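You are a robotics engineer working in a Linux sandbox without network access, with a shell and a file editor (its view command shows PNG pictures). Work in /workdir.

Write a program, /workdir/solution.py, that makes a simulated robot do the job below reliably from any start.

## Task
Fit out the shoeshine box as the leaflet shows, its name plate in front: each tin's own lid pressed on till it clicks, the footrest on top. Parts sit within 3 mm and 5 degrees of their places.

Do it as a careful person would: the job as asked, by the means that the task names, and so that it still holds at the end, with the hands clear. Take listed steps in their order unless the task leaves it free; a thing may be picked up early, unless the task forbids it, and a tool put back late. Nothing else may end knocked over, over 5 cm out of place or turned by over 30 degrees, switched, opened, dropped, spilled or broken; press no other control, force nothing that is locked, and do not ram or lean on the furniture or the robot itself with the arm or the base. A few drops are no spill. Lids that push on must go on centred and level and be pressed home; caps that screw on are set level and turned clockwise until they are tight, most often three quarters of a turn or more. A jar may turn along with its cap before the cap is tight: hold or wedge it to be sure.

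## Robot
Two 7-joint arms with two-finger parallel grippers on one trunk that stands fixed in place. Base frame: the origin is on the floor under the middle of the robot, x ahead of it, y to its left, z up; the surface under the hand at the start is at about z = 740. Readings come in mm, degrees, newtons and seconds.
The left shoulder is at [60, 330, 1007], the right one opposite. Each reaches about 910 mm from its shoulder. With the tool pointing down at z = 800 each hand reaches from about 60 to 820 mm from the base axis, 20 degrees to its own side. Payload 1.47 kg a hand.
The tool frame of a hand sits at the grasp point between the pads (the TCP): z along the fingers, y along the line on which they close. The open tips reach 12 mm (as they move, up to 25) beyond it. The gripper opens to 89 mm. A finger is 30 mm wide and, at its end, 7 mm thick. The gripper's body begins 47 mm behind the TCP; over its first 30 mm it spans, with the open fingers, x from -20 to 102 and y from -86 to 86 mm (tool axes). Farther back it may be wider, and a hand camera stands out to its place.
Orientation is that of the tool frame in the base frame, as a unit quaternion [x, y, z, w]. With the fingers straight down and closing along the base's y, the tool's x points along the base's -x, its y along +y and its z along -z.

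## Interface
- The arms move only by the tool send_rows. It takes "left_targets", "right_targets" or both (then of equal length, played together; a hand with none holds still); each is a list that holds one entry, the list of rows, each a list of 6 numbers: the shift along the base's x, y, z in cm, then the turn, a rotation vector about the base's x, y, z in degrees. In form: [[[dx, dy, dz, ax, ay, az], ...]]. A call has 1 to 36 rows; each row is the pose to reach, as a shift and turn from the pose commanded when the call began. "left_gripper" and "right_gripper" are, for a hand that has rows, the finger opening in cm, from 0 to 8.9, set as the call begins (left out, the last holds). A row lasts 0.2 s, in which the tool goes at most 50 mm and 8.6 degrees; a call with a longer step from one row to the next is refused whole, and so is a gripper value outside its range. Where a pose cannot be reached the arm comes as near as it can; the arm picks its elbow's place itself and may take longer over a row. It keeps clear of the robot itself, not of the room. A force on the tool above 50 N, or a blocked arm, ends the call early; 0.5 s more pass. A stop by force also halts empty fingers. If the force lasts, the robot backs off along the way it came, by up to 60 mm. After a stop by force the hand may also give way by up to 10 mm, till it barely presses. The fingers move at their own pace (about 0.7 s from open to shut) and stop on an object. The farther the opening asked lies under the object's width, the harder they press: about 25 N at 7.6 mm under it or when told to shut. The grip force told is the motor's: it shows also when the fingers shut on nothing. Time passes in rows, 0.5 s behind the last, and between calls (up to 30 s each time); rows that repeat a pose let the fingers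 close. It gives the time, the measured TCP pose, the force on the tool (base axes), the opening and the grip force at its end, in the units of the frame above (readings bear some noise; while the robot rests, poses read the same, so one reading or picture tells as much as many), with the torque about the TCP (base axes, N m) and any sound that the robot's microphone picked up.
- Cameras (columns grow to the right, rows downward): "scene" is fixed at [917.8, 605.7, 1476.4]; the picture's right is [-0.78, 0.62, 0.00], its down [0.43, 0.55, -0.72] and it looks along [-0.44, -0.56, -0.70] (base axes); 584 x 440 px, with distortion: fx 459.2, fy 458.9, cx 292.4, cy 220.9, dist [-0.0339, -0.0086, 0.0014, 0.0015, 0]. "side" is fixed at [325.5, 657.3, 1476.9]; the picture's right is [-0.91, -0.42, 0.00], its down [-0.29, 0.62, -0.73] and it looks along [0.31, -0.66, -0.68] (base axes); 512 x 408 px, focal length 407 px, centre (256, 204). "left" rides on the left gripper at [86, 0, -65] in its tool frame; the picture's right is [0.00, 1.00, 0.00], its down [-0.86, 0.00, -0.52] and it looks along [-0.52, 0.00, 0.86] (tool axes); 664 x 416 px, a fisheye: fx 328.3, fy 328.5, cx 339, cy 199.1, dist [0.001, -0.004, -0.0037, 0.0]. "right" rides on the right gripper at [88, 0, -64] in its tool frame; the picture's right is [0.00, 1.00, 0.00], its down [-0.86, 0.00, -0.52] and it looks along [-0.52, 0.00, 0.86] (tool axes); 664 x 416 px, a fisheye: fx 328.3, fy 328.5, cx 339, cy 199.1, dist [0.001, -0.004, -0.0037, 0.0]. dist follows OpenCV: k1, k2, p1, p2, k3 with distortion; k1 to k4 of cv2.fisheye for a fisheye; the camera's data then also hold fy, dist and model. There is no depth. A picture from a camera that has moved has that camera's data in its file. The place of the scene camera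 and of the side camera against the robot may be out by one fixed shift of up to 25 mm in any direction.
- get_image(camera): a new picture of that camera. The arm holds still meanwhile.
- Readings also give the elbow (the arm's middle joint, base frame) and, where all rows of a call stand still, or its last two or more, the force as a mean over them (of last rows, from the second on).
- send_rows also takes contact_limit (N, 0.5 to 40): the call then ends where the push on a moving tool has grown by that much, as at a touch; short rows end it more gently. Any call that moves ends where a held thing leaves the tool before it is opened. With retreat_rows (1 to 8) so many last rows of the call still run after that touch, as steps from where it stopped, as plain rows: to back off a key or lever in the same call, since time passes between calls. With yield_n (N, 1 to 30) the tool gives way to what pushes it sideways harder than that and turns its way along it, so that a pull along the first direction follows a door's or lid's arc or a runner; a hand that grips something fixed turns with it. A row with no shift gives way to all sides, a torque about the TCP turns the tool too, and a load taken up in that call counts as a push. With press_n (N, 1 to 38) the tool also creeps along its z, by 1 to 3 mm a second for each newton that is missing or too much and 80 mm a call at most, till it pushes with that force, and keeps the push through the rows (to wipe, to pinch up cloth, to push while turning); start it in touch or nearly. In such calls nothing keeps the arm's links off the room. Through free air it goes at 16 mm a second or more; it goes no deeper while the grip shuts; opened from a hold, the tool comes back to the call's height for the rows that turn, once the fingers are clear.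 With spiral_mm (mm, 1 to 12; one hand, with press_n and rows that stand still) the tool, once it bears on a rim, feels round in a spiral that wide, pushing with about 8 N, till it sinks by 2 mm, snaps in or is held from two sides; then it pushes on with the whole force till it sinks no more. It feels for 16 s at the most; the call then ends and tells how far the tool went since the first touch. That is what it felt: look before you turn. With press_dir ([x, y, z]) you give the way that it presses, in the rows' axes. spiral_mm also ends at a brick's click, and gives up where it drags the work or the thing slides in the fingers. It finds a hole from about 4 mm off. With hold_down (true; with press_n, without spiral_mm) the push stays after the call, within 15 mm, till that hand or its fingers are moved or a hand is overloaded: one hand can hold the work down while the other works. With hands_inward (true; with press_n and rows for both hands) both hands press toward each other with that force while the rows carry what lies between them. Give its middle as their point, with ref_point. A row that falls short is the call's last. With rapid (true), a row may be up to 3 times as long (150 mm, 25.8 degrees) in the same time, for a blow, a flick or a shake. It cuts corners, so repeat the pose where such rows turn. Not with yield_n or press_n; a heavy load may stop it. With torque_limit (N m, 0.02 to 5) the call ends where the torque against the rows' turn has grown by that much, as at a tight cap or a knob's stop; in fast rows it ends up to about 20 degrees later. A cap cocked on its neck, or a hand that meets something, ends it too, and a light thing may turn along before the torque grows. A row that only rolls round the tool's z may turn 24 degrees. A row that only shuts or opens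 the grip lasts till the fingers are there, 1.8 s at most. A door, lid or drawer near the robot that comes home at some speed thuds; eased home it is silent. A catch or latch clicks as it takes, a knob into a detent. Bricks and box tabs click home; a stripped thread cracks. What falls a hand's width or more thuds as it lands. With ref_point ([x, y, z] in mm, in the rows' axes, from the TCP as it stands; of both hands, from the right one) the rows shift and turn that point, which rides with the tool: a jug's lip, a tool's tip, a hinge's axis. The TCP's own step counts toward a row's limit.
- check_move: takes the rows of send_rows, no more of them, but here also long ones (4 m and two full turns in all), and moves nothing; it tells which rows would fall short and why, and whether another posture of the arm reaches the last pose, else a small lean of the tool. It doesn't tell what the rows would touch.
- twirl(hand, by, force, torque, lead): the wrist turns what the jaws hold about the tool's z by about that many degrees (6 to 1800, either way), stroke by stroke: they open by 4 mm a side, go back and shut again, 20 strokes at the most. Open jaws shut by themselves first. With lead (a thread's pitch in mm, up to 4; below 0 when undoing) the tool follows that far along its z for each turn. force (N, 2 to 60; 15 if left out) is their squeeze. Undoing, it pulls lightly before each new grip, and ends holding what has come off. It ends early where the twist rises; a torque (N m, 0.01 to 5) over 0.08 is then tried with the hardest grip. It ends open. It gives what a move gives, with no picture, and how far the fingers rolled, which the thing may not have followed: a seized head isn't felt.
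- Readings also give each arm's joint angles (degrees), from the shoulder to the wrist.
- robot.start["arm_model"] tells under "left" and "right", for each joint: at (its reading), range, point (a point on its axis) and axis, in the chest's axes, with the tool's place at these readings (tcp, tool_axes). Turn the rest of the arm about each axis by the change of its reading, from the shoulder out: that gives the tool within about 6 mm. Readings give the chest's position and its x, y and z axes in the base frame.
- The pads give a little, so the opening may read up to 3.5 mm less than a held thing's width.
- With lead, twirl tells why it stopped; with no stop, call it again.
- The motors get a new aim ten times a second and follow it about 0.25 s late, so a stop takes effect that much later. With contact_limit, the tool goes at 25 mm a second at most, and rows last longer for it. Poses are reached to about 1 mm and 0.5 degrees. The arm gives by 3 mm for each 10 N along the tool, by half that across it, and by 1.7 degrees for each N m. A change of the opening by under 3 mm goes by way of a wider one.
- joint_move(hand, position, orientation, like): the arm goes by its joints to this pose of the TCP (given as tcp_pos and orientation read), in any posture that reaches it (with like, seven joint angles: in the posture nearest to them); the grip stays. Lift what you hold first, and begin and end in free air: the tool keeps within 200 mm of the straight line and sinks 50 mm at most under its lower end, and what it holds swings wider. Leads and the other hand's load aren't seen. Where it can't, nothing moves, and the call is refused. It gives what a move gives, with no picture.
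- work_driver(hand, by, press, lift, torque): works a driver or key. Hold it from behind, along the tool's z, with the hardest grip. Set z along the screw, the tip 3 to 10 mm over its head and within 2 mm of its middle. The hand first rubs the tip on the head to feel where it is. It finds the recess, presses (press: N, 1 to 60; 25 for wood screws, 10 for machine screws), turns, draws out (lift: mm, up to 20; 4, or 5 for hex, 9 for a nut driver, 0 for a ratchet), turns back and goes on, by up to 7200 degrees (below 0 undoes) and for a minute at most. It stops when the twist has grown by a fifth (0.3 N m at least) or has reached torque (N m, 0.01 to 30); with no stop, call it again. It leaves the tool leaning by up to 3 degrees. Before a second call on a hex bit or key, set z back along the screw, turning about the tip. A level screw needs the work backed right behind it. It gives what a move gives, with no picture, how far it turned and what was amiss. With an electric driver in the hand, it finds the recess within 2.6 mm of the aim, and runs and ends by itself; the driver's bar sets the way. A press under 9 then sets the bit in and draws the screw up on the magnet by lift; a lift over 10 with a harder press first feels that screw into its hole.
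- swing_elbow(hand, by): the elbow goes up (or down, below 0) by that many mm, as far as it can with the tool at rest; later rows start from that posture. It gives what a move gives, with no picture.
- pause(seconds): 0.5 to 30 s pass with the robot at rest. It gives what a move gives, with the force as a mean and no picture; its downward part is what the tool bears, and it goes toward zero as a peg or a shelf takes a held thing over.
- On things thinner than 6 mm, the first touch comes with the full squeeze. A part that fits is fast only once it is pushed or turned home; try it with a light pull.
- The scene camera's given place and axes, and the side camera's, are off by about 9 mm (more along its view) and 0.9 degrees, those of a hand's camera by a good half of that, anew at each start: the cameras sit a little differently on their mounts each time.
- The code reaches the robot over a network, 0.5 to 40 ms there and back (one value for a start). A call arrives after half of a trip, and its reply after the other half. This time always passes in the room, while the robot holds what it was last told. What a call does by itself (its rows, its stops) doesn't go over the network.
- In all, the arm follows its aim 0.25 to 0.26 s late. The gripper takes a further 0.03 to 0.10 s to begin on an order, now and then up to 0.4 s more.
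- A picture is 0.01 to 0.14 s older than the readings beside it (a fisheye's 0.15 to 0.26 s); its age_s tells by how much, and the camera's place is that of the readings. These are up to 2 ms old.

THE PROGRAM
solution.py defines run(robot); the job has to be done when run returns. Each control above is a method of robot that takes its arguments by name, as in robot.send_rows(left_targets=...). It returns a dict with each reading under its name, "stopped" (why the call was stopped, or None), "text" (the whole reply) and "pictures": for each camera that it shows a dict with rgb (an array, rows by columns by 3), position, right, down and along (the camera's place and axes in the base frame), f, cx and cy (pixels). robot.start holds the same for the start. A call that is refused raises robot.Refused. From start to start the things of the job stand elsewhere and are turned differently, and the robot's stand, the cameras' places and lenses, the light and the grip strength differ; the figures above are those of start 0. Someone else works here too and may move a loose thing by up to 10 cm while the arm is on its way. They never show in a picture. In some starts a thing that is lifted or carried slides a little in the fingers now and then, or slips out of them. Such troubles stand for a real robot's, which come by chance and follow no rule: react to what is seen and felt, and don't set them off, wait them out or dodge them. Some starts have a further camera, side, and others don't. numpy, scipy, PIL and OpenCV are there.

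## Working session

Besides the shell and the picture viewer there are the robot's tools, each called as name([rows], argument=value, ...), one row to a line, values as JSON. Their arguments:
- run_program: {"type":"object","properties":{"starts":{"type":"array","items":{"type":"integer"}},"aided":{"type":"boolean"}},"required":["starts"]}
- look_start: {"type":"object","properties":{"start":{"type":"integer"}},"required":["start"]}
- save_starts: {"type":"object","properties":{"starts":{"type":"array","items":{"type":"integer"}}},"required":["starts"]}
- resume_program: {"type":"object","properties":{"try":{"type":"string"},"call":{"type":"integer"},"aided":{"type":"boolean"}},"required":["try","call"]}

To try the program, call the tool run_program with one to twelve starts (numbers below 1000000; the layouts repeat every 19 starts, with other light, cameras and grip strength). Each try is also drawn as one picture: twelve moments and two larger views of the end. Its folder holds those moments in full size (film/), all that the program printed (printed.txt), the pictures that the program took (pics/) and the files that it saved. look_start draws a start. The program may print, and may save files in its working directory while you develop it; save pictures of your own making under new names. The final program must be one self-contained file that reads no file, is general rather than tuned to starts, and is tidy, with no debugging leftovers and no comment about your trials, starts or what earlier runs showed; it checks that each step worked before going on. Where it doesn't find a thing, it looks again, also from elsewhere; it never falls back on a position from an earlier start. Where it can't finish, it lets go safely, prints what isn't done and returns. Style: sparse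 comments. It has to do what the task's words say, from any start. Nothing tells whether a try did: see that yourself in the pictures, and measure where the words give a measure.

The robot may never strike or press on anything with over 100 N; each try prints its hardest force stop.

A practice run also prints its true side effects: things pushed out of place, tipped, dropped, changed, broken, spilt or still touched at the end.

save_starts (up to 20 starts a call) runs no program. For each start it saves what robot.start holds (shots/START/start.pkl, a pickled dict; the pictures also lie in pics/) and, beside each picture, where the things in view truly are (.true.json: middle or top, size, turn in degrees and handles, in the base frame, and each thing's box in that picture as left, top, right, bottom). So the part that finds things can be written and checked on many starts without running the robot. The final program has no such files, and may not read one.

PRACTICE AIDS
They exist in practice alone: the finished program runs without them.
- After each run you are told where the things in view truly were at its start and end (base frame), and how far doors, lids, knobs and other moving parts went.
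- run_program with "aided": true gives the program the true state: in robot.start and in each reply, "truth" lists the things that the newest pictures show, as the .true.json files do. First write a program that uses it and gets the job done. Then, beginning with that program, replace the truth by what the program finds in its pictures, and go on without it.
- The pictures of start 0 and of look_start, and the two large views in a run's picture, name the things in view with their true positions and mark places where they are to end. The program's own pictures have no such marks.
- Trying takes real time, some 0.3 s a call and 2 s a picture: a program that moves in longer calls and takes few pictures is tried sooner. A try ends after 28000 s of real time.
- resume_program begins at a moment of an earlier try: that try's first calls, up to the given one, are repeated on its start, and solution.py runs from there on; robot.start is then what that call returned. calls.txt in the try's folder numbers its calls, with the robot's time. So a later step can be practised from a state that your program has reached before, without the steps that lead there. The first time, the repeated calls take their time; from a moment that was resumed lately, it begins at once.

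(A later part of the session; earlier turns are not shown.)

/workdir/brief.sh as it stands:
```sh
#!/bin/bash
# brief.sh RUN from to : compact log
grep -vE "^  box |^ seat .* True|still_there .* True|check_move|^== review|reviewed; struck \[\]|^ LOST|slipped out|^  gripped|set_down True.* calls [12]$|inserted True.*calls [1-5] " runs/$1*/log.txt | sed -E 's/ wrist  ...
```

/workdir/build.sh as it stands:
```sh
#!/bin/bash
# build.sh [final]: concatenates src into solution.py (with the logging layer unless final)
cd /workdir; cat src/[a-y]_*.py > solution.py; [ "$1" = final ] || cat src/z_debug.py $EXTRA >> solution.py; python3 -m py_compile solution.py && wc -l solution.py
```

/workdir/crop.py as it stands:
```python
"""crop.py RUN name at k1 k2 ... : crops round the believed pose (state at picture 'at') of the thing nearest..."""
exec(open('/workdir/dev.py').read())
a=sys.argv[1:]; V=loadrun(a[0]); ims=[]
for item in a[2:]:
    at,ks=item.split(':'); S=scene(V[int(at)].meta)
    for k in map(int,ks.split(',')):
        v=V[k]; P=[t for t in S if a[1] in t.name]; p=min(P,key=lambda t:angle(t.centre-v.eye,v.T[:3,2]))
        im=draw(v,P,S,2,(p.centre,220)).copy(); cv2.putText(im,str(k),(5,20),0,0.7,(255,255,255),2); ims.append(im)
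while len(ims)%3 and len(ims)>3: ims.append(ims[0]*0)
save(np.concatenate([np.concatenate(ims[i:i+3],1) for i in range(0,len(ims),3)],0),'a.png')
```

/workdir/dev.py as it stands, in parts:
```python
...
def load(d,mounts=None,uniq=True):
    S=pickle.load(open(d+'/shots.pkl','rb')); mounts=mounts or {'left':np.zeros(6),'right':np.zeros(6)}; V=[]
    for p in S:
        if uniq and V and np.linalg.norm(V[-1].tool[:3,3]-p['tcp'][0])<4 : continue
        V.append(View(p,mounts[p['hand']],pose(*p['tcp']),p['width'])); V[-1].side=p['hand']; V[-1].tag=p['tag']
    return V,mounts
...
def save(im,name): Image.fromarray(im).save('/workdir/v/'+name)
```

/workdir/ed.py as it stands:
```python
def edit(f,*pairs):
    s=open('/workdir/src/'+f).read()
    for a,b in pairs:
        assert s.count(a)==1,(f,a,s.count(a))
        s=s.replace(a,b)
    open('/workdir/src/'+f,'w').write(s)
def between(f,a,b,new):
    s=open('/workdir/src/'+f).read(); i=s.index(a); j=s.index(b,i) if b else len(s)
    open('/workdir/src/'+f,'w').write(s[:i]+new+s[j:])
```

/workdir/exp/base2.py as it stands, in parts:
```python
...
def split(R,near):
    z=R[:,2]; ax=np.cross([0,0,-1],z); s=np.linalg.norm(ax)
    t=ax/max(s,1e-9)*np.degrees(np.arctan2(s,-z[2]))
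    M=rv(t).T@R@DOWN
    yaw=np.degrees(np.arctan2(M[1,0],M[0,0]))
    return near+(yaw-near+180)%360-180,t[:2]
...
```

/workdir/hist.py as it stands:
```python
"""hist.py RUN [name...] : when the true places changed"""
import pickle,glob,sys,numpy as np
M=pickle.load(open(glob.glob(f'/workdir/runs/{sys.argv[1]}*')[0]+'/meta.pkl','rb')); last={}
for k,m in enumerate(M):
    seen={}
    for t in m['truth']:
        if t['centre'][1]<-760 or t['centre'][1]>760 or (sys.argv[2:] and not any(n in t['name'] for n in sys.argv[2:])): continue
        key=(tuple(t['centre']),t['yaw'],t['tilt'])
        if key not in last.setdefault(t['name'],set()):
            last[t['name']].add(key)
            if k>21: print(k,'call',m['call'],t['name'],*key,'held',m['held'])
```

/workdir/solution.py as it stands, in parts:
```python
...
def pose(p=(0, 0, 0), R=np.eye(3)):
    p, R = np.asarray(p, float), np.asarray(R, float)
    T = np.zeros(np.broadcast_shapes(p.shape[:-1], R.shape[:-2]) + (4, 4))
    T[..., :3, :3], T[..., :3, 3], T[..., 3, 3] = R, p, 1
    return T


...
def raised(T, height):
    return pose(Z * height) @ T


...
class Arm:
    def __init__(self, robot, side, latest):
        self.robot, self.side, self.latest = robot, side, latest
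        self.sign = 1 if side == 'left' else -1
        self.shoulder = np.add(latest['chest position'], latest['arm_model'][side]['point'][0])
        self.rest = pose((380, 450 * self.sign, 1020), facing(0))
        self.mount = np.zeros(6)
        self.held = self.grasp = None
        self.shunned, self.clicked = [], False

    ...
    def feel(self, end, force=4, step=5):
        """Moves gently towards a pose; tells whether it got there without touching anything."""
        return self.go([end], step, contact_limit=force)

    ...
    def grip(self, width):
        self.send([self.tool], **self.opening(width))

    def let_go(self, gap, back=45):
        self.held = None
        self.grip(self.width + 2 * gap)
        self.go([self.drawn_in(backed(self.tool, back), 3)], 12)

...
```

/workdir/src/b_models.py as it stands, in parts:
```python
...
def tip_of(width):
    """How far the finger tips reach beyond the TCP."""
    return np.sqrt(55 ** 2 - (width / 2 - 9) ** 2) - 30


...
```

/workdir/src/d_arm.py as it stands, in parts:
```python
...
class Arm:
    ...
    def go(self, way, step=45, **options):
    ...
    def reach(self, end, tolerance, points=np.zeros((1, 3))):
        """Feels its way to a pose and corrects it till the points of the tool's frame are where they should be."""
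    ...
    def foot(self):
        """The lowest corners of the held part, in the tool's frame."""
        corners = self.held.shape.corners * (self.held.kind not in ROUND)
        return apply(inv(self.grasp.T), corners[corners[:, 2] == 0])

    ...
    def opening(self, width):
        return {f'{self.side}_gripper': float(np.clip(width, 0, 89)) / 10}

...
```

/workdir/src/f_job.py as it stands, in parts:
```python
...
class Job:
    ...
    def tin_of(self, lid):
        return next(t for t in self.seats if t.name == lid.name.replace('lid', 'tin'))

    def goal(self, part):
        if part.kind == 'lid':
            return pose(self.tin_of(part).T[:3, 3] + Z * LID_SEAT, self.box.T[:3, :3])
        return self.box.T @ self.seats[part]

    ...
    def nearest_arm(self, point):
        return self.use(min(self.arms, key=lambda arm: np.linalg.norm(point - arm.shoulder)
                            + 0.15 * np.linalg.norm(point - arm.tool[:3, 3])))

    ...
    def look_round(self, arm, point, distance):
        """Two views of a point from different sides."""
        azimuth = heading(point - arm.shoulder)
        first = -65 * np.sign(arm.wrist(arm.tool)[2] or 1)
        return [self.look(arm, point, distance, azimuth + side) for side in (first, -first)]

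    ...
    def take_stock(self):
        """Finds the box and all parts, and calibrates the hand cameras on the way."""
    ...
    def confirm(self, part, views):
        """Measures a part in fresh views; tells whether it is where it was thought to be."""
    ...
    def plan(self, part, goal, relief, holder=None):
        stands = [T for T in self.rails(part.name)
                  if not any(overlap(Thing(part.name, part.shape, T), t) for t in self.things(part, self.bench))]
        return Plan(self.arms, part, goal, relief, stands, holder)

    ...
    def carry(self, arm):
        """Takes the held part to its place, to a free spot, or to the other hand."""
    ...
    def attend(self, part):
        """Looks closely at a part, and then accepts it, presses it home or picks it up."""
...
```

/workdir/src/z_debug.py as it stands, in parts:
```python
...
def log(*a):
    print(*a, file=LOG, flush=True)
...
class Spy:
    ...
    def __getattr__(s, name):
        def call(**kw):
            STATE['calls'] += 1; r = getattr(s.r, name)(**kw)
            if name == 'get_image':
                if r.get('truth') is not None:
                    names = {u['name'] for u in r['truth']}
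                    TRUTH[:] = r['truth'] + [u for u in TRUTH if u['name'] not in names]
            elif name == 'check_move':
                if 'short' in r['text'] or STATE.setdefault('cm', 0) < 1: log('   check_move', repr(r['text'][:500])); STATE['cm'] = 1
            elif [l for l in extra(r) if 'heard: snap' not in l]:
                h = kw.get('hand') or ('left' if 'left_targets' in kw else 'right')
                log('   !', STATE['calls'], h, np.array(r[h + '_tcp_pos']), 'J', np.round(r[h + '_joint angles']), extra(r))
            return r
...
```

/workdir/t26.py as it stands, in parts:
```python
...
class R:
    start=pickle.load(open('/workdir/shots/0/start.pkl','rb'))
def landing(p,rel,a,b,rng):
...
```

View /workdir/v/a.png

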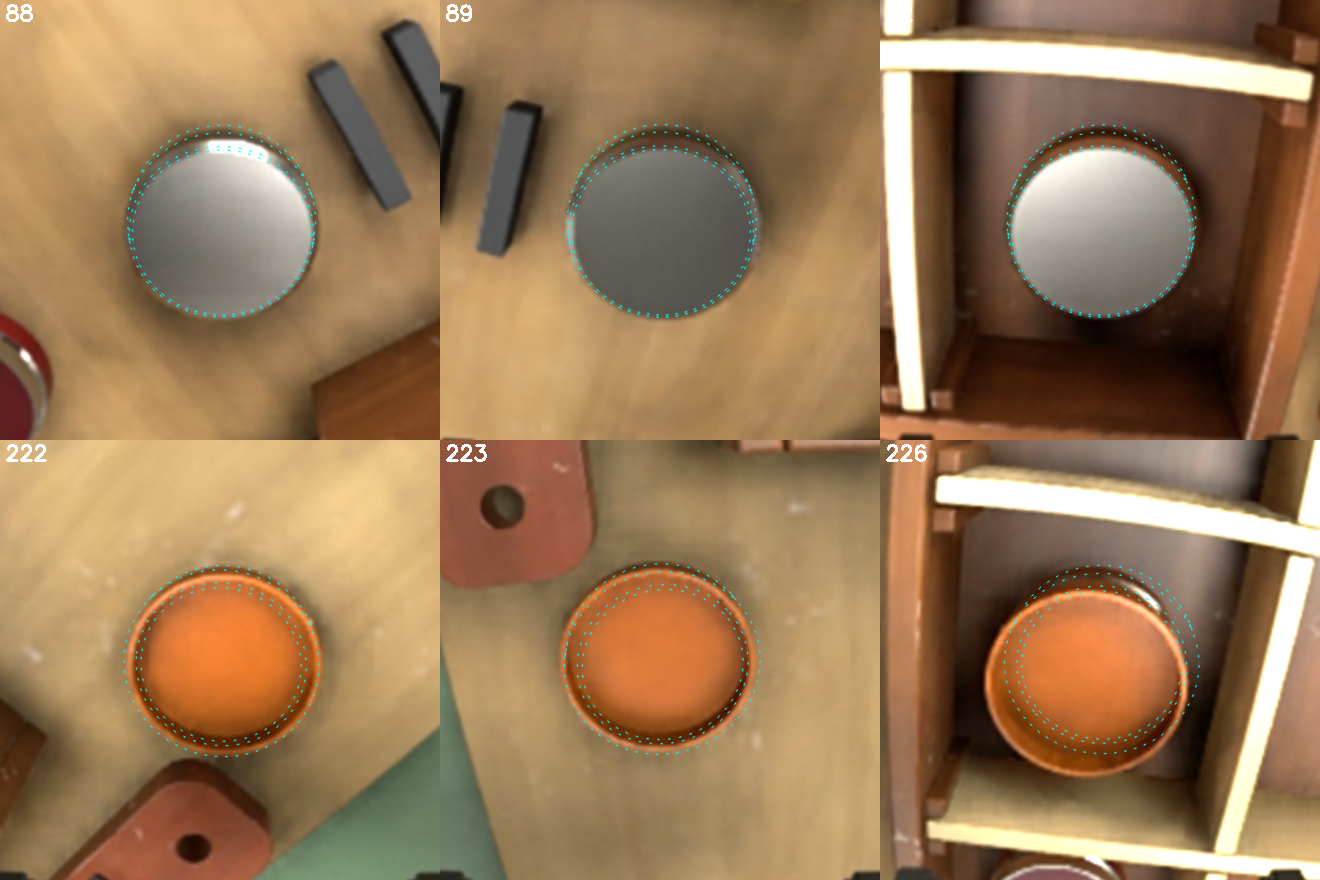

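```bash
cd /workdir && cat > odd.sh <<'EOF'
#!/bin/bash
./brief.sh $1 17 900 ${3:-140} | grep -vE "^ plan.*goal$|^== |c True b (1\.[3-9]|2)[0-9. s]*err \[-?[01]\.[0-9]? -?[01]\.[0-9]? -?[01]\.[0-9]? ?\] tilt (0.0/0|90.0/90)|found [a-z ]*(1\.[3-9]|2)[0-9.]* \[[^]]*\] err \[-?[01]\.[0-9]? -?[01]\.[0-9]? -?[01]\.[0-9]? ?\] tilt (0.0/0|90.0/90)|hold prior err \[-?[01]\.[0-9]? -?[01]\.[0-9]? -?[01]\.[0-9]? ?\] tilt 0\.[0-9]/[01] [^n]*$|pushed True|set_down True|struck" | uniq | head -${2:-100}
EOF
chmod +x odd.sh; ./odd.sh 019_start69 90;  python3 crop.py 019_start66 "black tin" 78:78,79 && cp v/a.png v/b.png && python3 crop.py 019_start66 "tan lid" 212:212,213 && cp v/a.png v/c.png &&  python3 crop.py 019_start66 "black lid" 128:128,129 && cp v/a.png v/d.png && python3 crop.py 019_start66 "oxblood lid" 475:475,476 && python3 -c "
from PIL import Image; import numpy as np
L=lambda n:np.array(Image.open('/workdir/v/%s.png'%n))
Image.fromarray(np.concatenate([np.concatenate([L('b'),L('c')],1),np.concatenate([L('d'),L('a')],1)],0)).save('/workdir/v/a.png')"
```

```text
 STAGED long divider [752. -67. 812.]
 found long divider 1.55 [751. -68. 769.] err [ 0.3 -0.3 0. ] tilt 0.0/0 yaw -0.2
 STAGED short divider [ 628. -156. 848.]
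 found short divider 1.56 [ 617. -157. 797.] err [-0.3 -0. 1.3] tilt 0.1/0 yaw 0.1
 c True b 1.58 s 0.56 err [-0.5 0.2 1. ] tilt 0.2/0 yaw 0.1
 STAGED short divider [615. -21. 840.]
 STAGED black tin [569. 38. 826.]
 NO PLAN
 easiest ('left', 'cost 4.9', 'tilt 9', array([572.9, 29.6, 788.6])) of 20
 LIFTCLEAR black tin True
 found black tin 1.67 [368. 172. 750.] err [ 1. -0.5 0.1] tilt 0.0/0
 c True b 1.77 s 0.72 err [ 0.4 -0.4 0.1] tilt 0.0/0
 hold prior err [ 0.2 -0.1 0.7] tilt 0.3/0 | fit 0.75 err [-0.2 0.4 0.4] tilt 0.7/0 pic 85
 c True b 1.80 s 0.68 err [ 0.2 -0.4 0.1] tilt 0.0/0
 STAGED tan tin [508. 216. 794.]
 found tan tin 1.77 [508. 215. 759.] err [ 0.6 -0.4 0.1] tilt 0.0/0
 hold prior err [ 0.2 -0.9 0.7] tilt 0.3/0 | fit 0.75 err [ 0.4 -1.1 1.4] tilt 0.3/0 pic 101
 c True b 1.82 s 0.72 err [ 0.2 -0.5 0.1] tilt 0.0/0
 STAGED oxblood tin [519. 75. 828.]
 found oxblood tin 1.58 [494. 124. 759.] err [-0.3 -0.8 0.2] tilt 180.0/180
 c True b 1.49 s 0.57 err [-0.3 -1. 0.2] tilt 180.0/180
 plan left cost 9.0 w 48 tilt 0>90 az -135 Meeting
 hold prior err [-0.6 0.1 0.3] tilt 90.0/90 | fit 0.59 err [-1.1 0.5 0.1] tilt 90.7/90 pic 118
 handed over
 hold prior err [-0.1 -0.1 0.1] tilt 0.2/1 | fit 0.84 err [1.6 1.6 2.7] tilt 1.3/1 taken pic 119
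 seat oxblood tin False s 0.66 0.68 off [2.8 0. ] err [0.3 0.1 0.2] tilt 0.0/0
 STAGED black lid [ 540. -156. 824.]
 found black lid 1.67 [ 540. -155. 799.] err [-0.4 0.7 -0.4] tilt 44.5/47
 c True b 1.55 s 0.59 err [ 0. -0. -0.7] tilt 43.2/47
 hold prior err [-0.5 -0.5 -0.1] tilt 0.0/2 | fit 0.72 err [-0.2 -0.2 0.7] tilt 0.4/2 pic 139
 STAGED tan lid [ 507. -272. 812.]
 pushed False [ 1.1 0.5 -9.1] calls 3
 c True b 1.46 s 0.50 err [-0.5 0. -3.7] tilt 0.0/0
 easiest ('right', 'cost 0.0', 'tilt 0', array([573.7, -65.8, 804.3])) of 144
 pushed False [1.2 1. 1. ] calls 2
 PRESS tan lid False
 c True b 1.40 s 0.50 err [ 0.3 0.4 -3.7] tilt 0.0/0
 plan right cost 0.6 w 51.4 tilt 0>0 az 30 Stances
 hold prior err [-0.1 0.2 -4.1] tilt 0.2/0 | fit 0.71 err [-0.3 0.1 -0.3] tilt 1.1/0 pic 161
 seat tan tin False s 0.10 0.11 off [0.8 0. ] err [228.7 68.7 17.2] tilt 0.0/0
 seat tan tin False s 0.10 0.10 off [0.8 0. ] err [228.6 68.8 17.2] tilt 0.0/0
 c False b -0.16 s 0.14 err [228.6 68.8 17.2] tilt 0.0/0
 MISSING tan tin
 HOPELESS the tan tin is nowhere to be seen pic 202 call 731
 c True b 1.72 s 0.58 err [ 0.5 -0.1 0.5] tilt 0.8/0
 NO PLAN
 easiest ('right', 'cost 1.0', 'tilt 5', array([ 344.2, -141.7, 776.3])) of 4320
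 LIFTCLEAR tan lid True
 found tan lid 1.50 [ 378. -126. 745.] err [ -2.6 0.5 -13.8] tilt 0.5/0
 c True b 1.76 s 0.59 err [-0.3 -0. 0.4] tilt 0.5/0
 NO PLAN
 easiest ('right', 'cost 1.0', 'tilt 5', array([ 383. , -133.6, 776.1])) of 4344
 LIFTCLEAR tan lid True
 found tan lid 1.57 [ 374. -222. 747.] err [ -2.1 0.6 -11.7] tilt 5.3/0
 c True b 1.81 s 0.57 err [-0.3 0.2 0.6] tilt 0.8/0
 NO PLAN
 easiest ('right', 'cost 1.1', 'tilt 3', array([ 380.6, -219.8, 776. ])) of 4356
 LIFTCLEAR tan lid True
 found tan lid 1.58 [ 340. -118. 747.] err [ -2.2 -0. -12.2] tilt 4.1/0
 c True b 1.75 s 0.58 err [-0.3 -0. 0.5] tilt 0.6/0
 NO PLAN
 easiest ('right', 'cost 1.0', 'tilt 6', array([ 341.6, -118.3, 775.4])) of 4368
 LIFTCLEAR tan lid True
 found tan lid 1.60 [ 487. -335. 757.] err [ -0.9 0.8 -11.1] tilt 6.8/0
 c True b 1.85 s 0.56 err [ 0.2 0.1 -0. ] tilt 0.8/0
 NO PLAN
 easiest ('right', 'cost 1.0', 'tilt 3', array([ 483.1, -335. , 784.1])) of 4293
 LIFTCLEAR tan lid True
 found tan lid 1.55 [ 378. -200. 745.] err [ -1.9 0.7 -14. ] tilt 0.0/0
 c True b 1.79 s 0.57 err [0.4 0.8 0.8] tilt 0.9/0
 NO PLAN
 easiest ('right', 'cost 1.1', 'tilt 3', array([ 385.5, -197.9, 776.3])) of 4367
 LIFTCLEAR tan lid True
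 found tan lid 1.53 [ 387. -206. 745.] err [ -2.3 0.1 -14. ] tilt 0.0/0
 c True b 1.81 s 0.58 err [-0.3 -0.1 0.9] tilt 0.4/0
 NO PLAN
 easiest ('right', 'cost 1.0', 'tilt 3', array([ 387.3, -211. , 776.1])) of 4396
 LIFTCLEAR tan lid True
 found tan lid 1.53 [ 362. -104. 745.] err [ -1.9 0.3 -14. ] tilt 0.0/0
 c True b 1.77 s 0.59 err [ 0.3 -0. -0.2] tilt 0.7/0
 NO PLAN
 easiest ('right', 'cost 1.0', 'tilt 6', array([ 364.2, -104.2, 774.6])) of 4356
 LIFTCLEAR tan lid True
 found tan lid 1.53 [ 387. -205. 745.] err [ -2.3 1.1 -14. ] tilt 0.0/0
 c True b 1.79 s 0.59 err [-0.4 0.5 0.6] tilt 0.7/0
 NO PLAN
 easiest ('right', 'cost 1.0', 'tilt 3', array([ 384.6, -208.6, 775.8])) of 4351
 LIFTCLEAR tan lid True
 found tan lid 1.49 [ 339. -118. 745.] err [ -1.5 0. -14. ] tilt 0.0/0
 c True b 1.71 s 0.54 err [0.1 0.2 0.5] tilt 1.2/0
```

View /workdir/v/a.png

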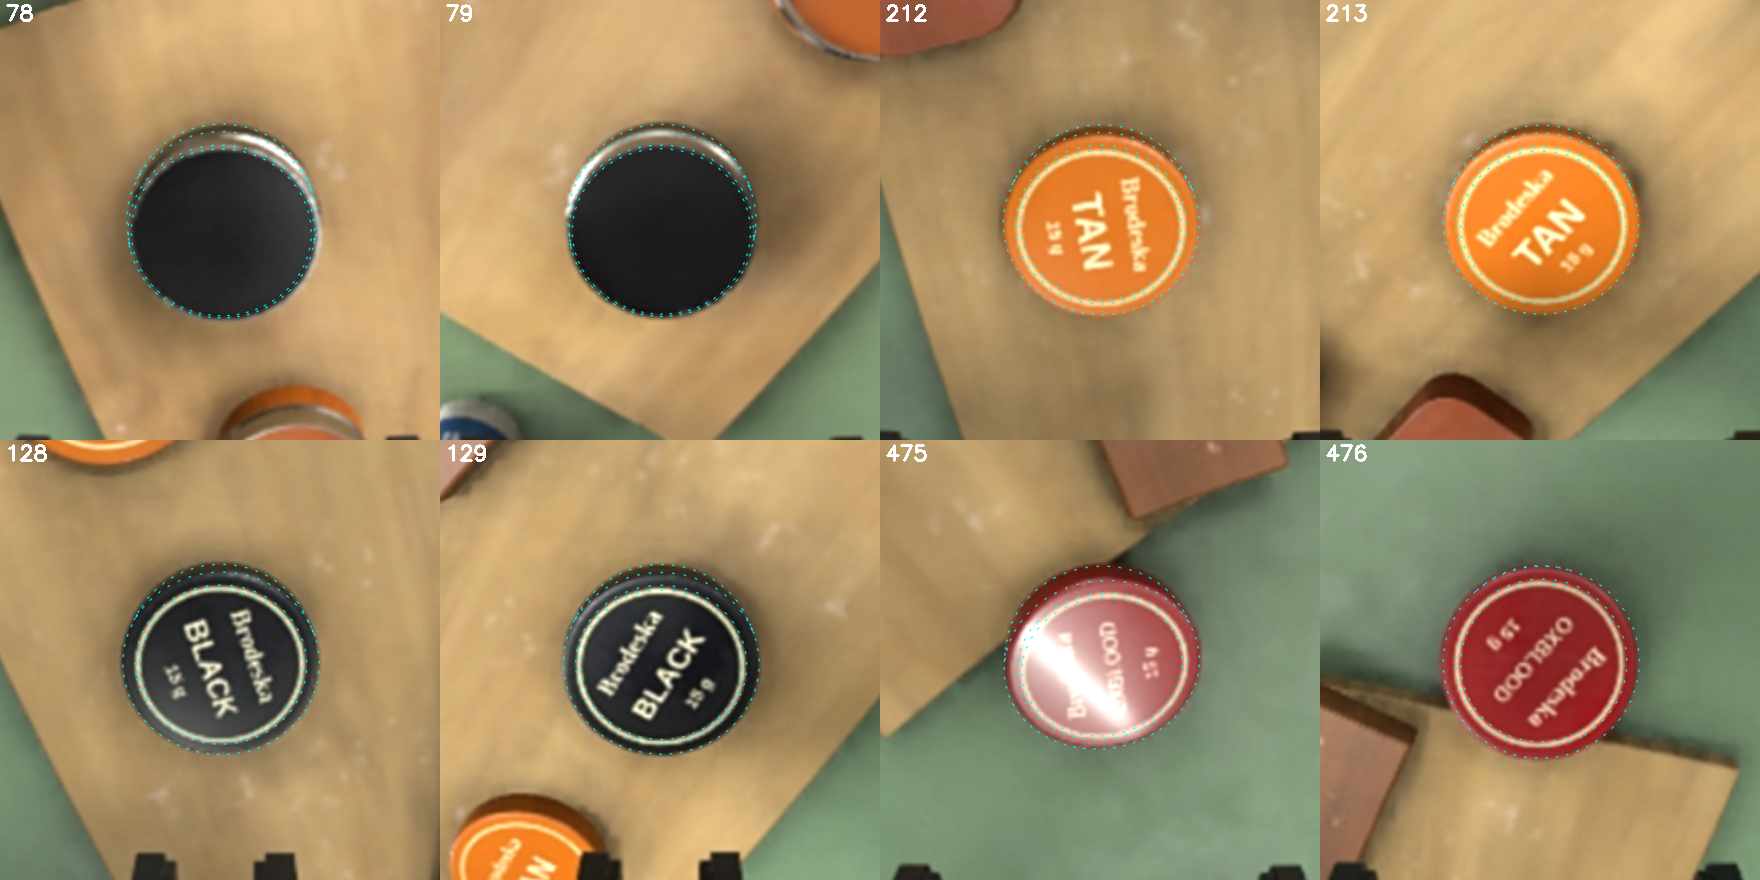

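```bash
cd /workdir && grep -n -B8 -A12 "pushed False \[ 1.1  0.5 -9.1" runs/019_start69/log.txt | cut -c1-230; head -c 600 runs/019_start69/calls.txt; ./odd.sh 019_start69 400 | tail -32
```

```text
235- seat closed black tin True support 0.54 0.56 off [0.7 0. ] err [ 0.  -0.6  0. ] tilt 0.0/0
236- reviewed; struck []
237-== tan lid pic 152 call 575 t 1389
238- confirm True belief 2.02 support 0.76 err [-0.   0.9  0. ] tilt 0.0/0
239- plan right cost 0.7 w 51.4 gap 7.0 at [ 0.   0.  24.4] tilt 0>0 az 45 wrist [274.  38.  53.] [146.  45. -18.] goal
240-  gripped 52.4 hover support 0.74 call 587
241-  hold prior err [-0.7 -0.2 -0.9] tilt 0.0/1 | fit 0.74 err [-0.4  0.1 -0. ] tilt 1.9/1  pic 155
242-  box 1 views 0.73 moved [ 0.1 -0. ] err [0.1 0.1 0. ] tilt 0.0/0 yaw 0.1
243:  pushed False [ 1.1  0.5 -9.1] calls 3
244-== tan lid pic 156 call 601 t 1430
245-  box 2 views 0.67 moved [0.1 0.5] err [0.1 0.6 0. ] tilt 0.0/0 yaw 0.1
246- confirm True belief 1.46 support 0.50 err [-0.5  0.  -3.7] tilt 0.0/0
247-  easiest ('right', 'cost 0.0', 'tilt 0', array([573.7, -65.8, 804.3])) of 144
248-  pushed False [1.2 1.  1. ] calls 2
249-  PRESS tan lid False
250-== tan lid pic 158 call 611 t 1449
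251-  box 2 views 0.66 moved [ 0.1 -0.7] err [ 0.2 -0.1  0. ] tilt 0.0/0 yaw 0.0
252- confirm True belief 1.40 support 0.50 err [ 0.3  0.4 -3.7] tilt 0.0/0
253- plan right cost 0.6 w 51.4 gap 3.0 at [ 0.   0.  24.4] tilt 0>0 az 30 wrist [147.  45. -15.] [380.  38.   4.] Stances
254-  gripped 52.4 hover support 0.36 call 622
255-  hold prior err [-0.1  0.2 -4.1] tilt 0.2/0 | fit 0.71 err [-0.3  0.1 -0.3] tilt 1.1/0  pic 161
1 3.3 s joint_move
2 6.5 s joint_move
3 13.0 s send_rows
4 13.0 s get_image
5 16.2 s send_rows
6 16.2 s get_image
7 20.8 s send_rows
8 21.8 s joint_move
9 26.2 s send_rows
10 26.2 s get_image
11 29.3 s send_rows
12 29.4 s get_image
13 38.4 s send_rows
14 39.4 s joint_move
15 43.9 s send_rows
16 44.6 s send_rows
17 44.6 s get_image
18 47.0 s send_rows
19 47.0 s get_image
20 50.6 s send_rows
21 50.6 s get_image
22 55.2 s send_rows
23 56.3 s send_rows
24 56.3 s get_image
25 59.9 s send_rows
26 59.9 s get_image
27 63.5 s send_rows
28 63.5 s get_image
29 67.1 s send_rows
30 67.1 s get_image
31 70.7 STAGED post [ 632. -377. 816.]
 seat tan lid False s 0.00 0.00 off [1307.2 4. ] err [ -1.8 -0.4 -12.2] tilt 4.0/0
 seat tan tin False s 0.10 0.12 off [1316. 0.] err [-286. 1047. -739.9] tilt 0.0/0
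 inserted True [-0.2 -0.2 -0.3] calls 7 from call 1307
 c True b 1.68 s 0.54 err [ 0.1 -0.5 0. ] tilt 90.0/90
 STAGED post [802. 293. 790.]
 found post 1.73 [800. 293. 755.] err [ 0.4 0.5 -0. ] tilt 90.0/90
 seat tan lid False s 0.00 0.00 off [1307.2 4. ] err [ -1.8 -0.4 -12.2] tilt 4.0/0
 seat tan tin False s 0.10 0.11 off [1315.9 0. ] err [-286. 1047. -739.9] tilt 0.0/0
 c True b 1.67 s 0.54 err [ 0.4 -0.1 0. ] tilt 90.0/90
 ! 1374 left [657. 147.6 872.7] J [-2. 31. 10. 98. 47. 51. 59.] ['stopped in row 13 (left hand): the held thing left the tool; the commanded
 found post 1.32 [722. 147. 769.] err [ 0.7 -0.6 0. ] tilt 90.0/90
 seat tan lid False s 0.00 0.00 off [1307.2 4. ] err [ -1.8 -0.4 -12.2] tilt 4.0/0
 seat tan tin False s 0.10 0.12 off [1315.9 0. ] err [-286. 1047. -739.9] tilt 0.0/0
 c True b 1.33 s 0.55 err [ 0.2 -0.2 -0. ] tilt 90.0/90
 STAGED footrest [513. -67. 890.]
 ! 1447 right [553.6 -66.8 943.5] J [ 8. 20. 23. 97. -8. 65. -56.] ['heard: thud']
 found footrest 1.99 [480. -69. 757.] err [0.2 0.9 0. ] tilt 180.0/180
 seat tan lid False s 0.00 0.00 off [1307.2 4. ] err [ -1.8 -0.4 -12.2] tilt 4.0/0
 seat tan tin False s 0.09 0.11 off [1316. 0.] err [-286. 1047. -739.9] tilt 0.0/0
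 c True b 1.97 s 0.76 err [0.6 0.7 0. ] tilt 180.0/180
 NO PLAN
 easiest ('right', 'cost 3.3', 'tilt 5', array([480.4, -82.2, 780.5])) of 282
 LIFTCLEAR footrest True
 found footrest 2.14 [375. 108. 748.] err [-105. 178.2 -9. ] tilt 180.0/180
 c True b 2.11 s 0.80 err [-105.1 178.3 -9. ] tilt 180.0/180
 plan left cost 10.1 w 42 tilt 0>90 az -45 Meeting
 hold prior err [ 0.2 -0.6 0.7] tilt 89.9/90 | fit 0.45 err [ 0.1 -0.7 0.7] tilt 89.7/90 pic 401
 handed over
 seat tan lid False s 0.00 0.00 off [1307.2 4. ] err [ -1.8 -0.4 -12.2] tilt 4.0/0
 seat tan tin False s 0.16 0.16 off [1316. 0.] err [-286. 1047. -739.9] tilt 0.0/0
end t 3588 cpu 739 calls 1550 pics 409
```

```bash
cd /workdir && ls runs/019_start69; sed -n '585,612p' runs/019_start69/calls.txt | tr '\n' ';'; grep -h "pushed" runs/01[6789]*/log.txt | sort | uniq -c | sort -k3 | awk '{$1="";print}' | tr '\n' ';' | cut -c1-2500; python3 hist.py 019_start69 2>/dev/null | grep -i "tan" | cut -c1-900
```

```text
calls.txt
film
film.png
log.txt
meta.pkl
pics
printed.txt
solution.py
585 1124.1 s get_image;586 1126.5 s send_rows;587 1127.9 s send_rows;588 1128.8 s send_rows;589 1129.0 s check_move;590 1133.4 s send_rows;591 1133.4 s get_image;592 1135.0 s send_rows;593 1135.7 s send_rows;594 1136.4 s send_rows;595 1137.1 s send_rows;596 1137.8 s send_rows;597 1139.9 s send_rows;598 1141.2 s send_rows;599 1142.2 s send_rows;600 1143.5 s send_rows;601 1144.8 s send_rows;602 1147.7 s send_rows;603 1147.7 s get_image;604 1152.3 s send_rows;605 1153.4 s send_rows;606 1153.4 s get_image;607 1155.0 s check_move;608 1158.9 s send_rows;609 1162.2 s send_rows;610 1163.5 s send_rows;611 1164.8 s send_rows;612 1168.1 s send_rows; pushed False [ 0.3 0.9 -0.2] calls 2; pushed False [ 0.6 -0.7 -0. ] calls 2; pushed False [ 0.7 -0.1 -1.3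] calls 3; pushed False [ 0.7 -0.8 -0.9] calls 2; pushed False [ 0.9 -0.4 -1.2] calls 2; pushed False [ 0.9 -0.5 -1. ] calls 2; pushed False [ 1.1 0.5 -9.1] calls 3; pushed False [ 1.1 -0.8 -1.5] calls 3; pushed False [ 1.3 -0.5 -1. ] calls 2; pushed False [ 1.3 -0.6 0.3] calls 2; pushed False [ 1.3 -0.6 -1.8] calls 3; pushed False [ 1.4 2.4 -1. ] calls 3; pushed False [ 1.5 -1.3 7.1] calls 2; pushed False [ 1.7 -1.1 -0.7] calls 3; pushed False [ 2.2 -0.8 -1.8] calls 3; pushed False [-0.4 0.1 0.2] calls 2; pushed False [-0.7 -0.1 -0.1] calls 2; pushed False [0.2 0.1 0.2] calls 2; pushed False [0.3 0.3 0.1] calls 2; pushed False [1.2 1. 1. ] calls 2; pushed False [1.7 0.4 0.1] calls 2; pushed False [2.5 1. 2.4] calls 3; pushed True [ 0. -0.6 0.1] calls 2; pushed True [ 0.1 0.2 -1.1] calls 2; pushed True [ 0.2 0. -0.3] calls 2; pushed True [ 0.2 0.5 -0.4] calls 2; pushed True [ 0.2 -0.1 -0.1] calls 2; pushed True [ 0.3 0. -0.7] calls 2; pushed True [ 0.3 0.4 -0.3] calls 2; pushed True [ 0.3 -0.3 -0.5] calls 2; pushed True [ 0.4 0.6 -0.9] calls 2; pushed True [ 0.5 0.4 -1.6] calls 2; pushed True [ 0.5 0.7 -0.6] calls 2; pushed True [ 0.6 -0. -0.1] calls 2; pushed True [ 0.6 -0.4 0.2] calls 2; pushed True [ 0.7 0.9 -0.5] calls 2; pushed True [ 0.7 1.6 -0.2] calls 2; pushed True [ 0.7 -0.2 -0.4] calls 2; pushed True [ 0.7 -0.4 -0.4] calls 2; pushed True [ 0.8 -0.1 -0.5] calls 2; pushed True [ 0.9 0.5 -0.4] calls 2; pushed True [ 1. 0.5 -1.5] calls 2; pushed True [ 1. 1.5 -1.4] calls 2; pushed True [ 1. -0.1 -0.6] calls 2; pushed True [ 1.1 0. -2.7] calls 2; pushed True [ 1.1 0.5 -0.2] calls 2; pushed True [ 1.2 0.2 -0.6] calls 2; pushed True [ 1.2 1.3 -1.5] calls 2; pushed True [ 1.3 0.5 -1.1] calls 2; pushed True [ 1.3 1.3 -4.2] calls 2; pushed True [ 1.4 1.2 -2.3] calls 2;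 pushed True [ 1.4 -0.1 -0.6] calls 2; pushed True [ 1.6 0.2 -1. ] calls 2; pushed True [ 1.8 0.4 -3.5] calls 2; pushed True [ 1.8 -0.7 -2.3] calls 2; pushed True [-0. 0.6 -1.8] calls 2; pushed True [-0. -1.3 -0.6] calls 2; pushed True [-0.1 0.4 -1. ] calls 2; pushed True [0.1 0. 2.2] calls 2; pushed True [0.3 0.7 0.4] calls 2; pushed True [0.9 0.9 2.6] calls 2; pushed True [1.3 1. 0.1] calls 2;
91 call 326 small tan polish tin (507.0, 215.0, 759.0) -101.0 0 held None
101 call 363 small tan polish tin (572.0, -65.0, 807.0) -84.0 0 held tan tin
102 call 374 small tan polish tin (573.0, -66.0, 767.0) -84.0 0 held None
145 call 560 small tan polish lid (507.0, -272.0, 754.0) -86.0 0 held None
155 call 591 small tan polish lid (574.0, -66.0, 807.0) 5.0 1 held tan lid
156 call 603 small tan polish tin (575.0, -66.0, 767.0) -84.0 0 held None
156 call 603 small tan polish lid (575.0, -66.0, 776.0) 4.0 0 held None
158 call 613 small tan polish tin (573.0, -67.0, 767.0) -84.0 0 held None
158 call 613 small tan polish lid (573.0, -68.0, 776.0) 4.0 0 held None
161 call 627 small tan polish tin (344.0, -134.0, 754.0) -97.0 0 held tan lid
161 call 627 small tan polish lid (344.0, -135.0, 763.0) -8.0 0 held tan lid
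162 call 635 small tan polish tin (345.0, -135.0, 750.0) -97.0 0 held None
162 call 635 small tan polish lid (344.0, -135.0, 759.0) -8.0 0 held None
206 call 750 small tan polish tin (381.0, -127.0, 750.0) -157.0 0 held None
206 call 750 small tan polish lid (381.0, -127.0, 759.0) -68.0 0 held None
212 call 773 small tan polish tin (376.0, -224.0, 750.0) 113.0 0 held None
212 call 773 small tan polish lid (376.0, -223.0, 759.0) -159.0 0 held None
218 call 795 small tan polish tin (342.0, -118.0, 750.0) 113.0 0 held None
218 call 795 small tan polish lid (342.0, -118.0, 759.0) -159.0 0 held None
224 call 818 small tan polish tin (488.0, -336.0, 759.0) 53.0 0 held None
224 call 818 small tan polish lid (488.0, -336.0, 768.0) 141.0 0 held None
230 call 840 small tan polish tin (380.0, -201.0, 750.0) 84.0 0 held None
230 call 840 small tan polish lid (380.0, -201.0, 759.0) 172.0 0 held None
236 call 862 small tan polish tin (389.0, -207.0, 750.0) 84.0 0 held None
236 call 862 small tan polish lid (389.0, -206.0, 759.0) 172.0 0 held None
242 call 884 small tan polish tin (364.0, -104.0, 750.0) 54.0 0 held None
242 call 884 small tan polish lid (364.0, -104.0, 759.0) 143.0 0 held None
248 call 906 small tan polish tin (388.0, -206.0, 750.0) 54.0 0 held None
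248 call 906 small tan polish lid (389.0, -206.0, 759.0) 143.0 0 held None
254 call 928 small tan polish tin (340.0, -118.0, 750.0) 54.0 0 held None
254 call 928 small tan polish lid (340.0, -118.0, 759.0) 142.0 0 held None
260 call 951 small tan polish tin (386.0, -147.0, 750.0) 24.0 0 held None
260 call 951 small tan polish lid (386.0, -147.0, 759.0) 112.0 0 held None
```

```bash
cd /workdir && cat > exp/r1.py <<'EOF'

import pickle
def run(robot):
    np.set_printoptions(precision=1, suppress=True)
    latest = dict(robot.start); latest['arm_model'] = ARM_MODEL
    arm = Arm(robot, 'right', latest)
    def show(tag, r):
        L = [l[:160] for l in r['text'].split('\n') if any(k in l for k in ('heard', 'stopped', 'right_ft', 'right_grip'))]
        print(tag, arm.tool[:3, 3], L)
    old = arm.note
    def note(r):
        old(r); show('  ', r); return r
    arm.note = note
    def truth():
        r = robot.get_image(camera='right'); print([(t['name'][6:], t['centre'], t['tilt']) for t in r['truth'] if 'tan' in t['name']], 'heard' in r['text'])
    show('start', robot.start); truth()
    tool = raised(arm.tool, -14)
    for f in (6, 12, 16):
        print('force', f); arm.feel(raised(tool, -10), f, 3); truth()
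    arm.let_go(3); truth()
    arm.grip(0)
    for f in (12, 22, 30, 38):
        print('press', f); arm.feel(pose(np.r_[tool[:2, 3], 795], tool[:3, :3]), f, 3); truth()
EOF
python3 - <<'EOF'
import pickle
s=pickle.load(open('/workdir/shots/0/start.pkl','rb'))
m=s['arm_model']
import numpy as np
open('/workdir/exp/model.py','w').write('\nARM_MODEL = '+repr({k:{'point':[list(map(float,m[k]['point'][0]))]} for k in ('left','right')})+'\n')
EOF
cat exp/model.py; cat src/[a-y]_*.py exp/model.py exp/r1.py > solution.py
```

```text
ARM_MODEL = {'left': {'point': [[60.0, 330.0, 0.0]]}, 'right': {'point': [[60.0, -330.0, 0.0]]}}
```

resume_program(try="runs/019_start69", call=596, aided=true)

```text
start 69: the program ran to its end; ended at 1158 s after 19 calls; force stops 0; side effects: sb tin1 is still touched; picture: runs/020_start69/film.png
truly, at the start (base frame, mm): long divider middle [751.0, -67.0, 769.0], turned -90.0 degrees; short divider middle [731.0, 268.0, 769.0], turned -90.0 degrees; footrest post middle [801.0, 294.0, 755.0], turned -27.0 degrees; short divider middle [731.0, -402.0, 769.0], turned -90.0 degrees; footrest post middle [625.0, -491.0, 755.0], turned 14.0 degrees; footrest middle [471.0, -67.0, 757.0], turned -90.0 degrees; small black polish tin middle [493.0, 338.0, 759.0], turned 77.0 degrees; small tan polish tin middle [500.0, 249.0, 759.0], turned -91.0 degrees; small oxblood polish tin middle [501.0, 154.0, 759.0], turned -90.0 degrees; wax dauber middle [747.0, 120.0, 783.0], turned -54.0 degrees; shoe white bottle middle [635.0, 252.0, 795.0], turned -88.0 degrees; small buffing brush middle [587.0, -335.0, 770.0], turned 58.0 degrees; small black polish lid middle [501.0, -370.0, 754.0], turned -90.0 degrees; small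 tan polish lid middle [501.0, -288.0, 754.0], turned -90.0 degrees; small oxblood polish lid middle [501.0, -452.0, 754.0], turned -90.0 degrees; shoeshine box middle [616.0, -67.0, 774.0], turned -90.0 degrees
truly, at the end (base frame, mm): long divider middle [609.0, -71.0, 777.0], turned -91.0 degrees; short divider middle [610.0, -26.0, 777.0], turned -1.0 degrees; footrest post middle [801.0, 294.0, 755.0], turned -27.0 degrees; short divider middle [609.0, -115.0, 777.0], turned -1.0 degrees; footrest post middle [625.0, -491.0, 755.0], turned 14.0 degrees; footrest middle [471.0, -67.0, 757.0], turned -90.0 degrees; small black polish tin middle [571.0, 16.0, 767.0], turned 56.0 degrees; small tan polish tin middle [568.0, -70.0, 767.0], turned -84.0 degrees; small oxblood polish tin middle [511.0, 130.0, 759.0], turned -155.0 degrees; wax dauber middle [747.0, 120.0, 783.0], turned -54.0 degrees; shoe white bottle middle [635.0, 252.0, 795.0], turned -88.0 degrees; small buffing brush middle [587.0, -335.0, 770.0], turned 58.0 degrees; small black polish lid middle [578.0, -161.0, 762.0], turned -117.0 degrees; small tan polish lid middle [505.0, -282.0, 754.0], turned -91.0 degrees; small oxblood polish lid middle [501.0, -452.0, 754.0], turned -90.0 degrees; shoeshine box middle [609.0, -71.0, 774.0], turned -91.0 degrees

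force 6
   [570.9 -68.4 801.5] ['right_ft_force: [0.8, -0.3, 0.2]', 'right_gripper_width: 0.0', 'right_grip_force: 15.4', "stopped in row 9 (right hand): the force on the tool changed by as much as was asked; the commanded pose now lies on the row's line, as far along as the tool go"]
[('tan polish tin', [567.0, -71.0, 767.0], 0), ('tan polish lid', [505.0, -282.0, 754.0], 0)] False
force 12
   [570.8 -68.8 801.5] ['right_ft_force: [-0.8, 0.1, 1.4]', 'right_gripper_width: 0.0', 'right_grip_force: 16.3', "stopped in row 3 (right hand): the force on the tool changed by as much as was asked; the commanded pose now lies on the row's line, as far along as the tool go"]
[('tan polish tin', [567.0, -71.0, 767.0], 0), ('tan polish lid', [505.0, -282.0, 754.0], 0)] False
force 16
   [570.8 -68.6 801.4] ['right_ft_force: [-3.1, 0.7, 11.8]', 'right_gripper_width: 0.0', 'right_grip_force: 15.6']
[('tan polish tin', [568.0, -71.0, 767.0], 0), ('tan polish lid', [505.0, -282.0, 754.0], 0)] False
   [570.9 -68.9 802. ] ['right_ft_force: [0.6, 0.0, 0.8]', 'right_gripper_width: 5.6', 'right_grip_force: 0.1']
   [569.5 -70.9 838.9] ['right_ft_force: [-0.5, 0.7, -0.5]', 'right_gripper_width: 6.1', 'right_grip_force: 0.1']
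[('tan polish tin', [567.0, -70.0, 767.0], 0), ('tan polish lid', [505.0, -282.0, 754.0], 0)] False
   [569.5 -70.9 838.9] ['right_ft_force: [-0.4, 0.0, 0.1]', 'right_gripper_width: 0.0', 'right_grip_force: 16.6']
press 12
   [570.8 -69.5 801.4] ['right_ft_force: [0.3, -0.1, 0.4]', 'right_gripper_width: 0.0', 'right_grip_force: 17.5', "stopped in row 15 (right hand): the force on the tool changed by as much as was asked; the commanded pose now lies on the row's line, as far along as the tool g"]
[('tan polish tin', [567.0, -70.0, 767.0], 0), ('tan polish lid', [505.0, -282.0, 754.0], 0)] False
press 22
   [570.9 -69.3 801.3] ['right_ft_force: [-1.9, -1.4, 10.9]', 'right_gripper_width: 0.0', 'right_grip_force: 15.2']
[('tan polish tin', [567.0, -70.0, 767.0], 0), ('tan polish lid', [505.0, -282.0, 754.0], 0)] False
press 30
   [571.5 -69.3 801.2] ['right_ft_force: [-7.1, -2.9, 20.9]', 'right_gripper_width: 0.0', 'right_grip_force: 14.9']
[('tan polish tin', [568.0, -70.0, 767.0], 0), ('tan polish lid', [505.0, -282.0, 754.0], 0)] False
press 38
   [571.4 -69.4 801.1] ['right_ft_force: [-8.8, -3.6, 30.0]', 'right_gripper_width: 0.0', 'right_grip_force: 15.1']
[('tan polish tin', [568.0, -70.0, 767.0], 0), ('tan polish lid', [505.0, -282.0, 754.0], 0)] False
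```

```bash
cd /workdir && cat > /tmp/e1.py <<'EOF'
from ed import *
edit('z_debug.py',("            if name == 'get_image':\n","            if 'snap' in r['text']: log('   snap in', name, STATE['calls'])\n            if name == 'get_image':\n"))
EOF
PYTHONPATH=. python3 /tmp/e1.py
cat > exp/lids.py <<'EOF'

def _run(robot):
    job = Job(robot); job.take_stock()
    def truth(arm, c):
        r = robot.get_image(camera=arm.side); print('   T', [(t['name'][-3:], t['centre'], t['tilt']) for t in r['truth'] if c in t['name']], 'snap' in r['text'])
    def feel(arm, T, f, step=3):
        arm.clicked = False; ok = arm.feel(T, f, step)
        print('  feel', f, 'end' if ok else 'stop', 'SNAP' if arm.clicked else '', (arm.tool - T)[:3, 3] - (0, 0, 10), arm.latest[arm.side + '_ft_force'], 'grip', arm.latest[arm.side + '_grip_force'])
        return arm.clicked
    for c, off, forces, side in (('black', 0, (3,), 0), ('tan', 1.8, (6, 7, 7), 0), ('oxblood', 2.5, (6, 12, 16), 2.5)):
        lid = next(t for t in job.seats if t.name == c + ' lid'); tin = job.tin_of(lid)
        arm = job.nearest_arm(tin.centre); job.confirm(tin, job.look_round(arm, tin.centre, 180))
        def push(arm, tool, _):
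            tool = pose((off, 0, 0)) @ tool; arm.reach(raised(tool, 12), 0.5, arm.foot())
            for f in forces:
                if feel(arm, raised(tool, -10), f): break
            truth(arm, c); STATE['laid'] = arm; return False
        Arm.push = push; STATE['laid'] = None
        print(c)
        while not STATE['laid']:
            holder = next((a for a in job.arms if a.held), None)
            try: job.carry(holder) if holder else job.attend(lid)
            except Trouble as t: print(t); break
        arm = STATE['laid']
        if not arm: continue
        truth(arm, c)
        tool = pose(job.goal(lid)[:3, 3] + (side, 0, 10 + tip_of(0)), arm.tool[:3, :3])
        arm.go([raised(tool, 20)], 12, **arm.opening(0))
        for f in (6, 12, 22, 35):
            snapped = feel(arm, raised(tool, -10), f); truth(arm, c)
            if snapped: break
        arm.go([raised(tool, 50)], 12); truth(arm, c)
EOF
EXTRA=exp/lids.py ./build.sh
```

```text
2022 solution.py
```

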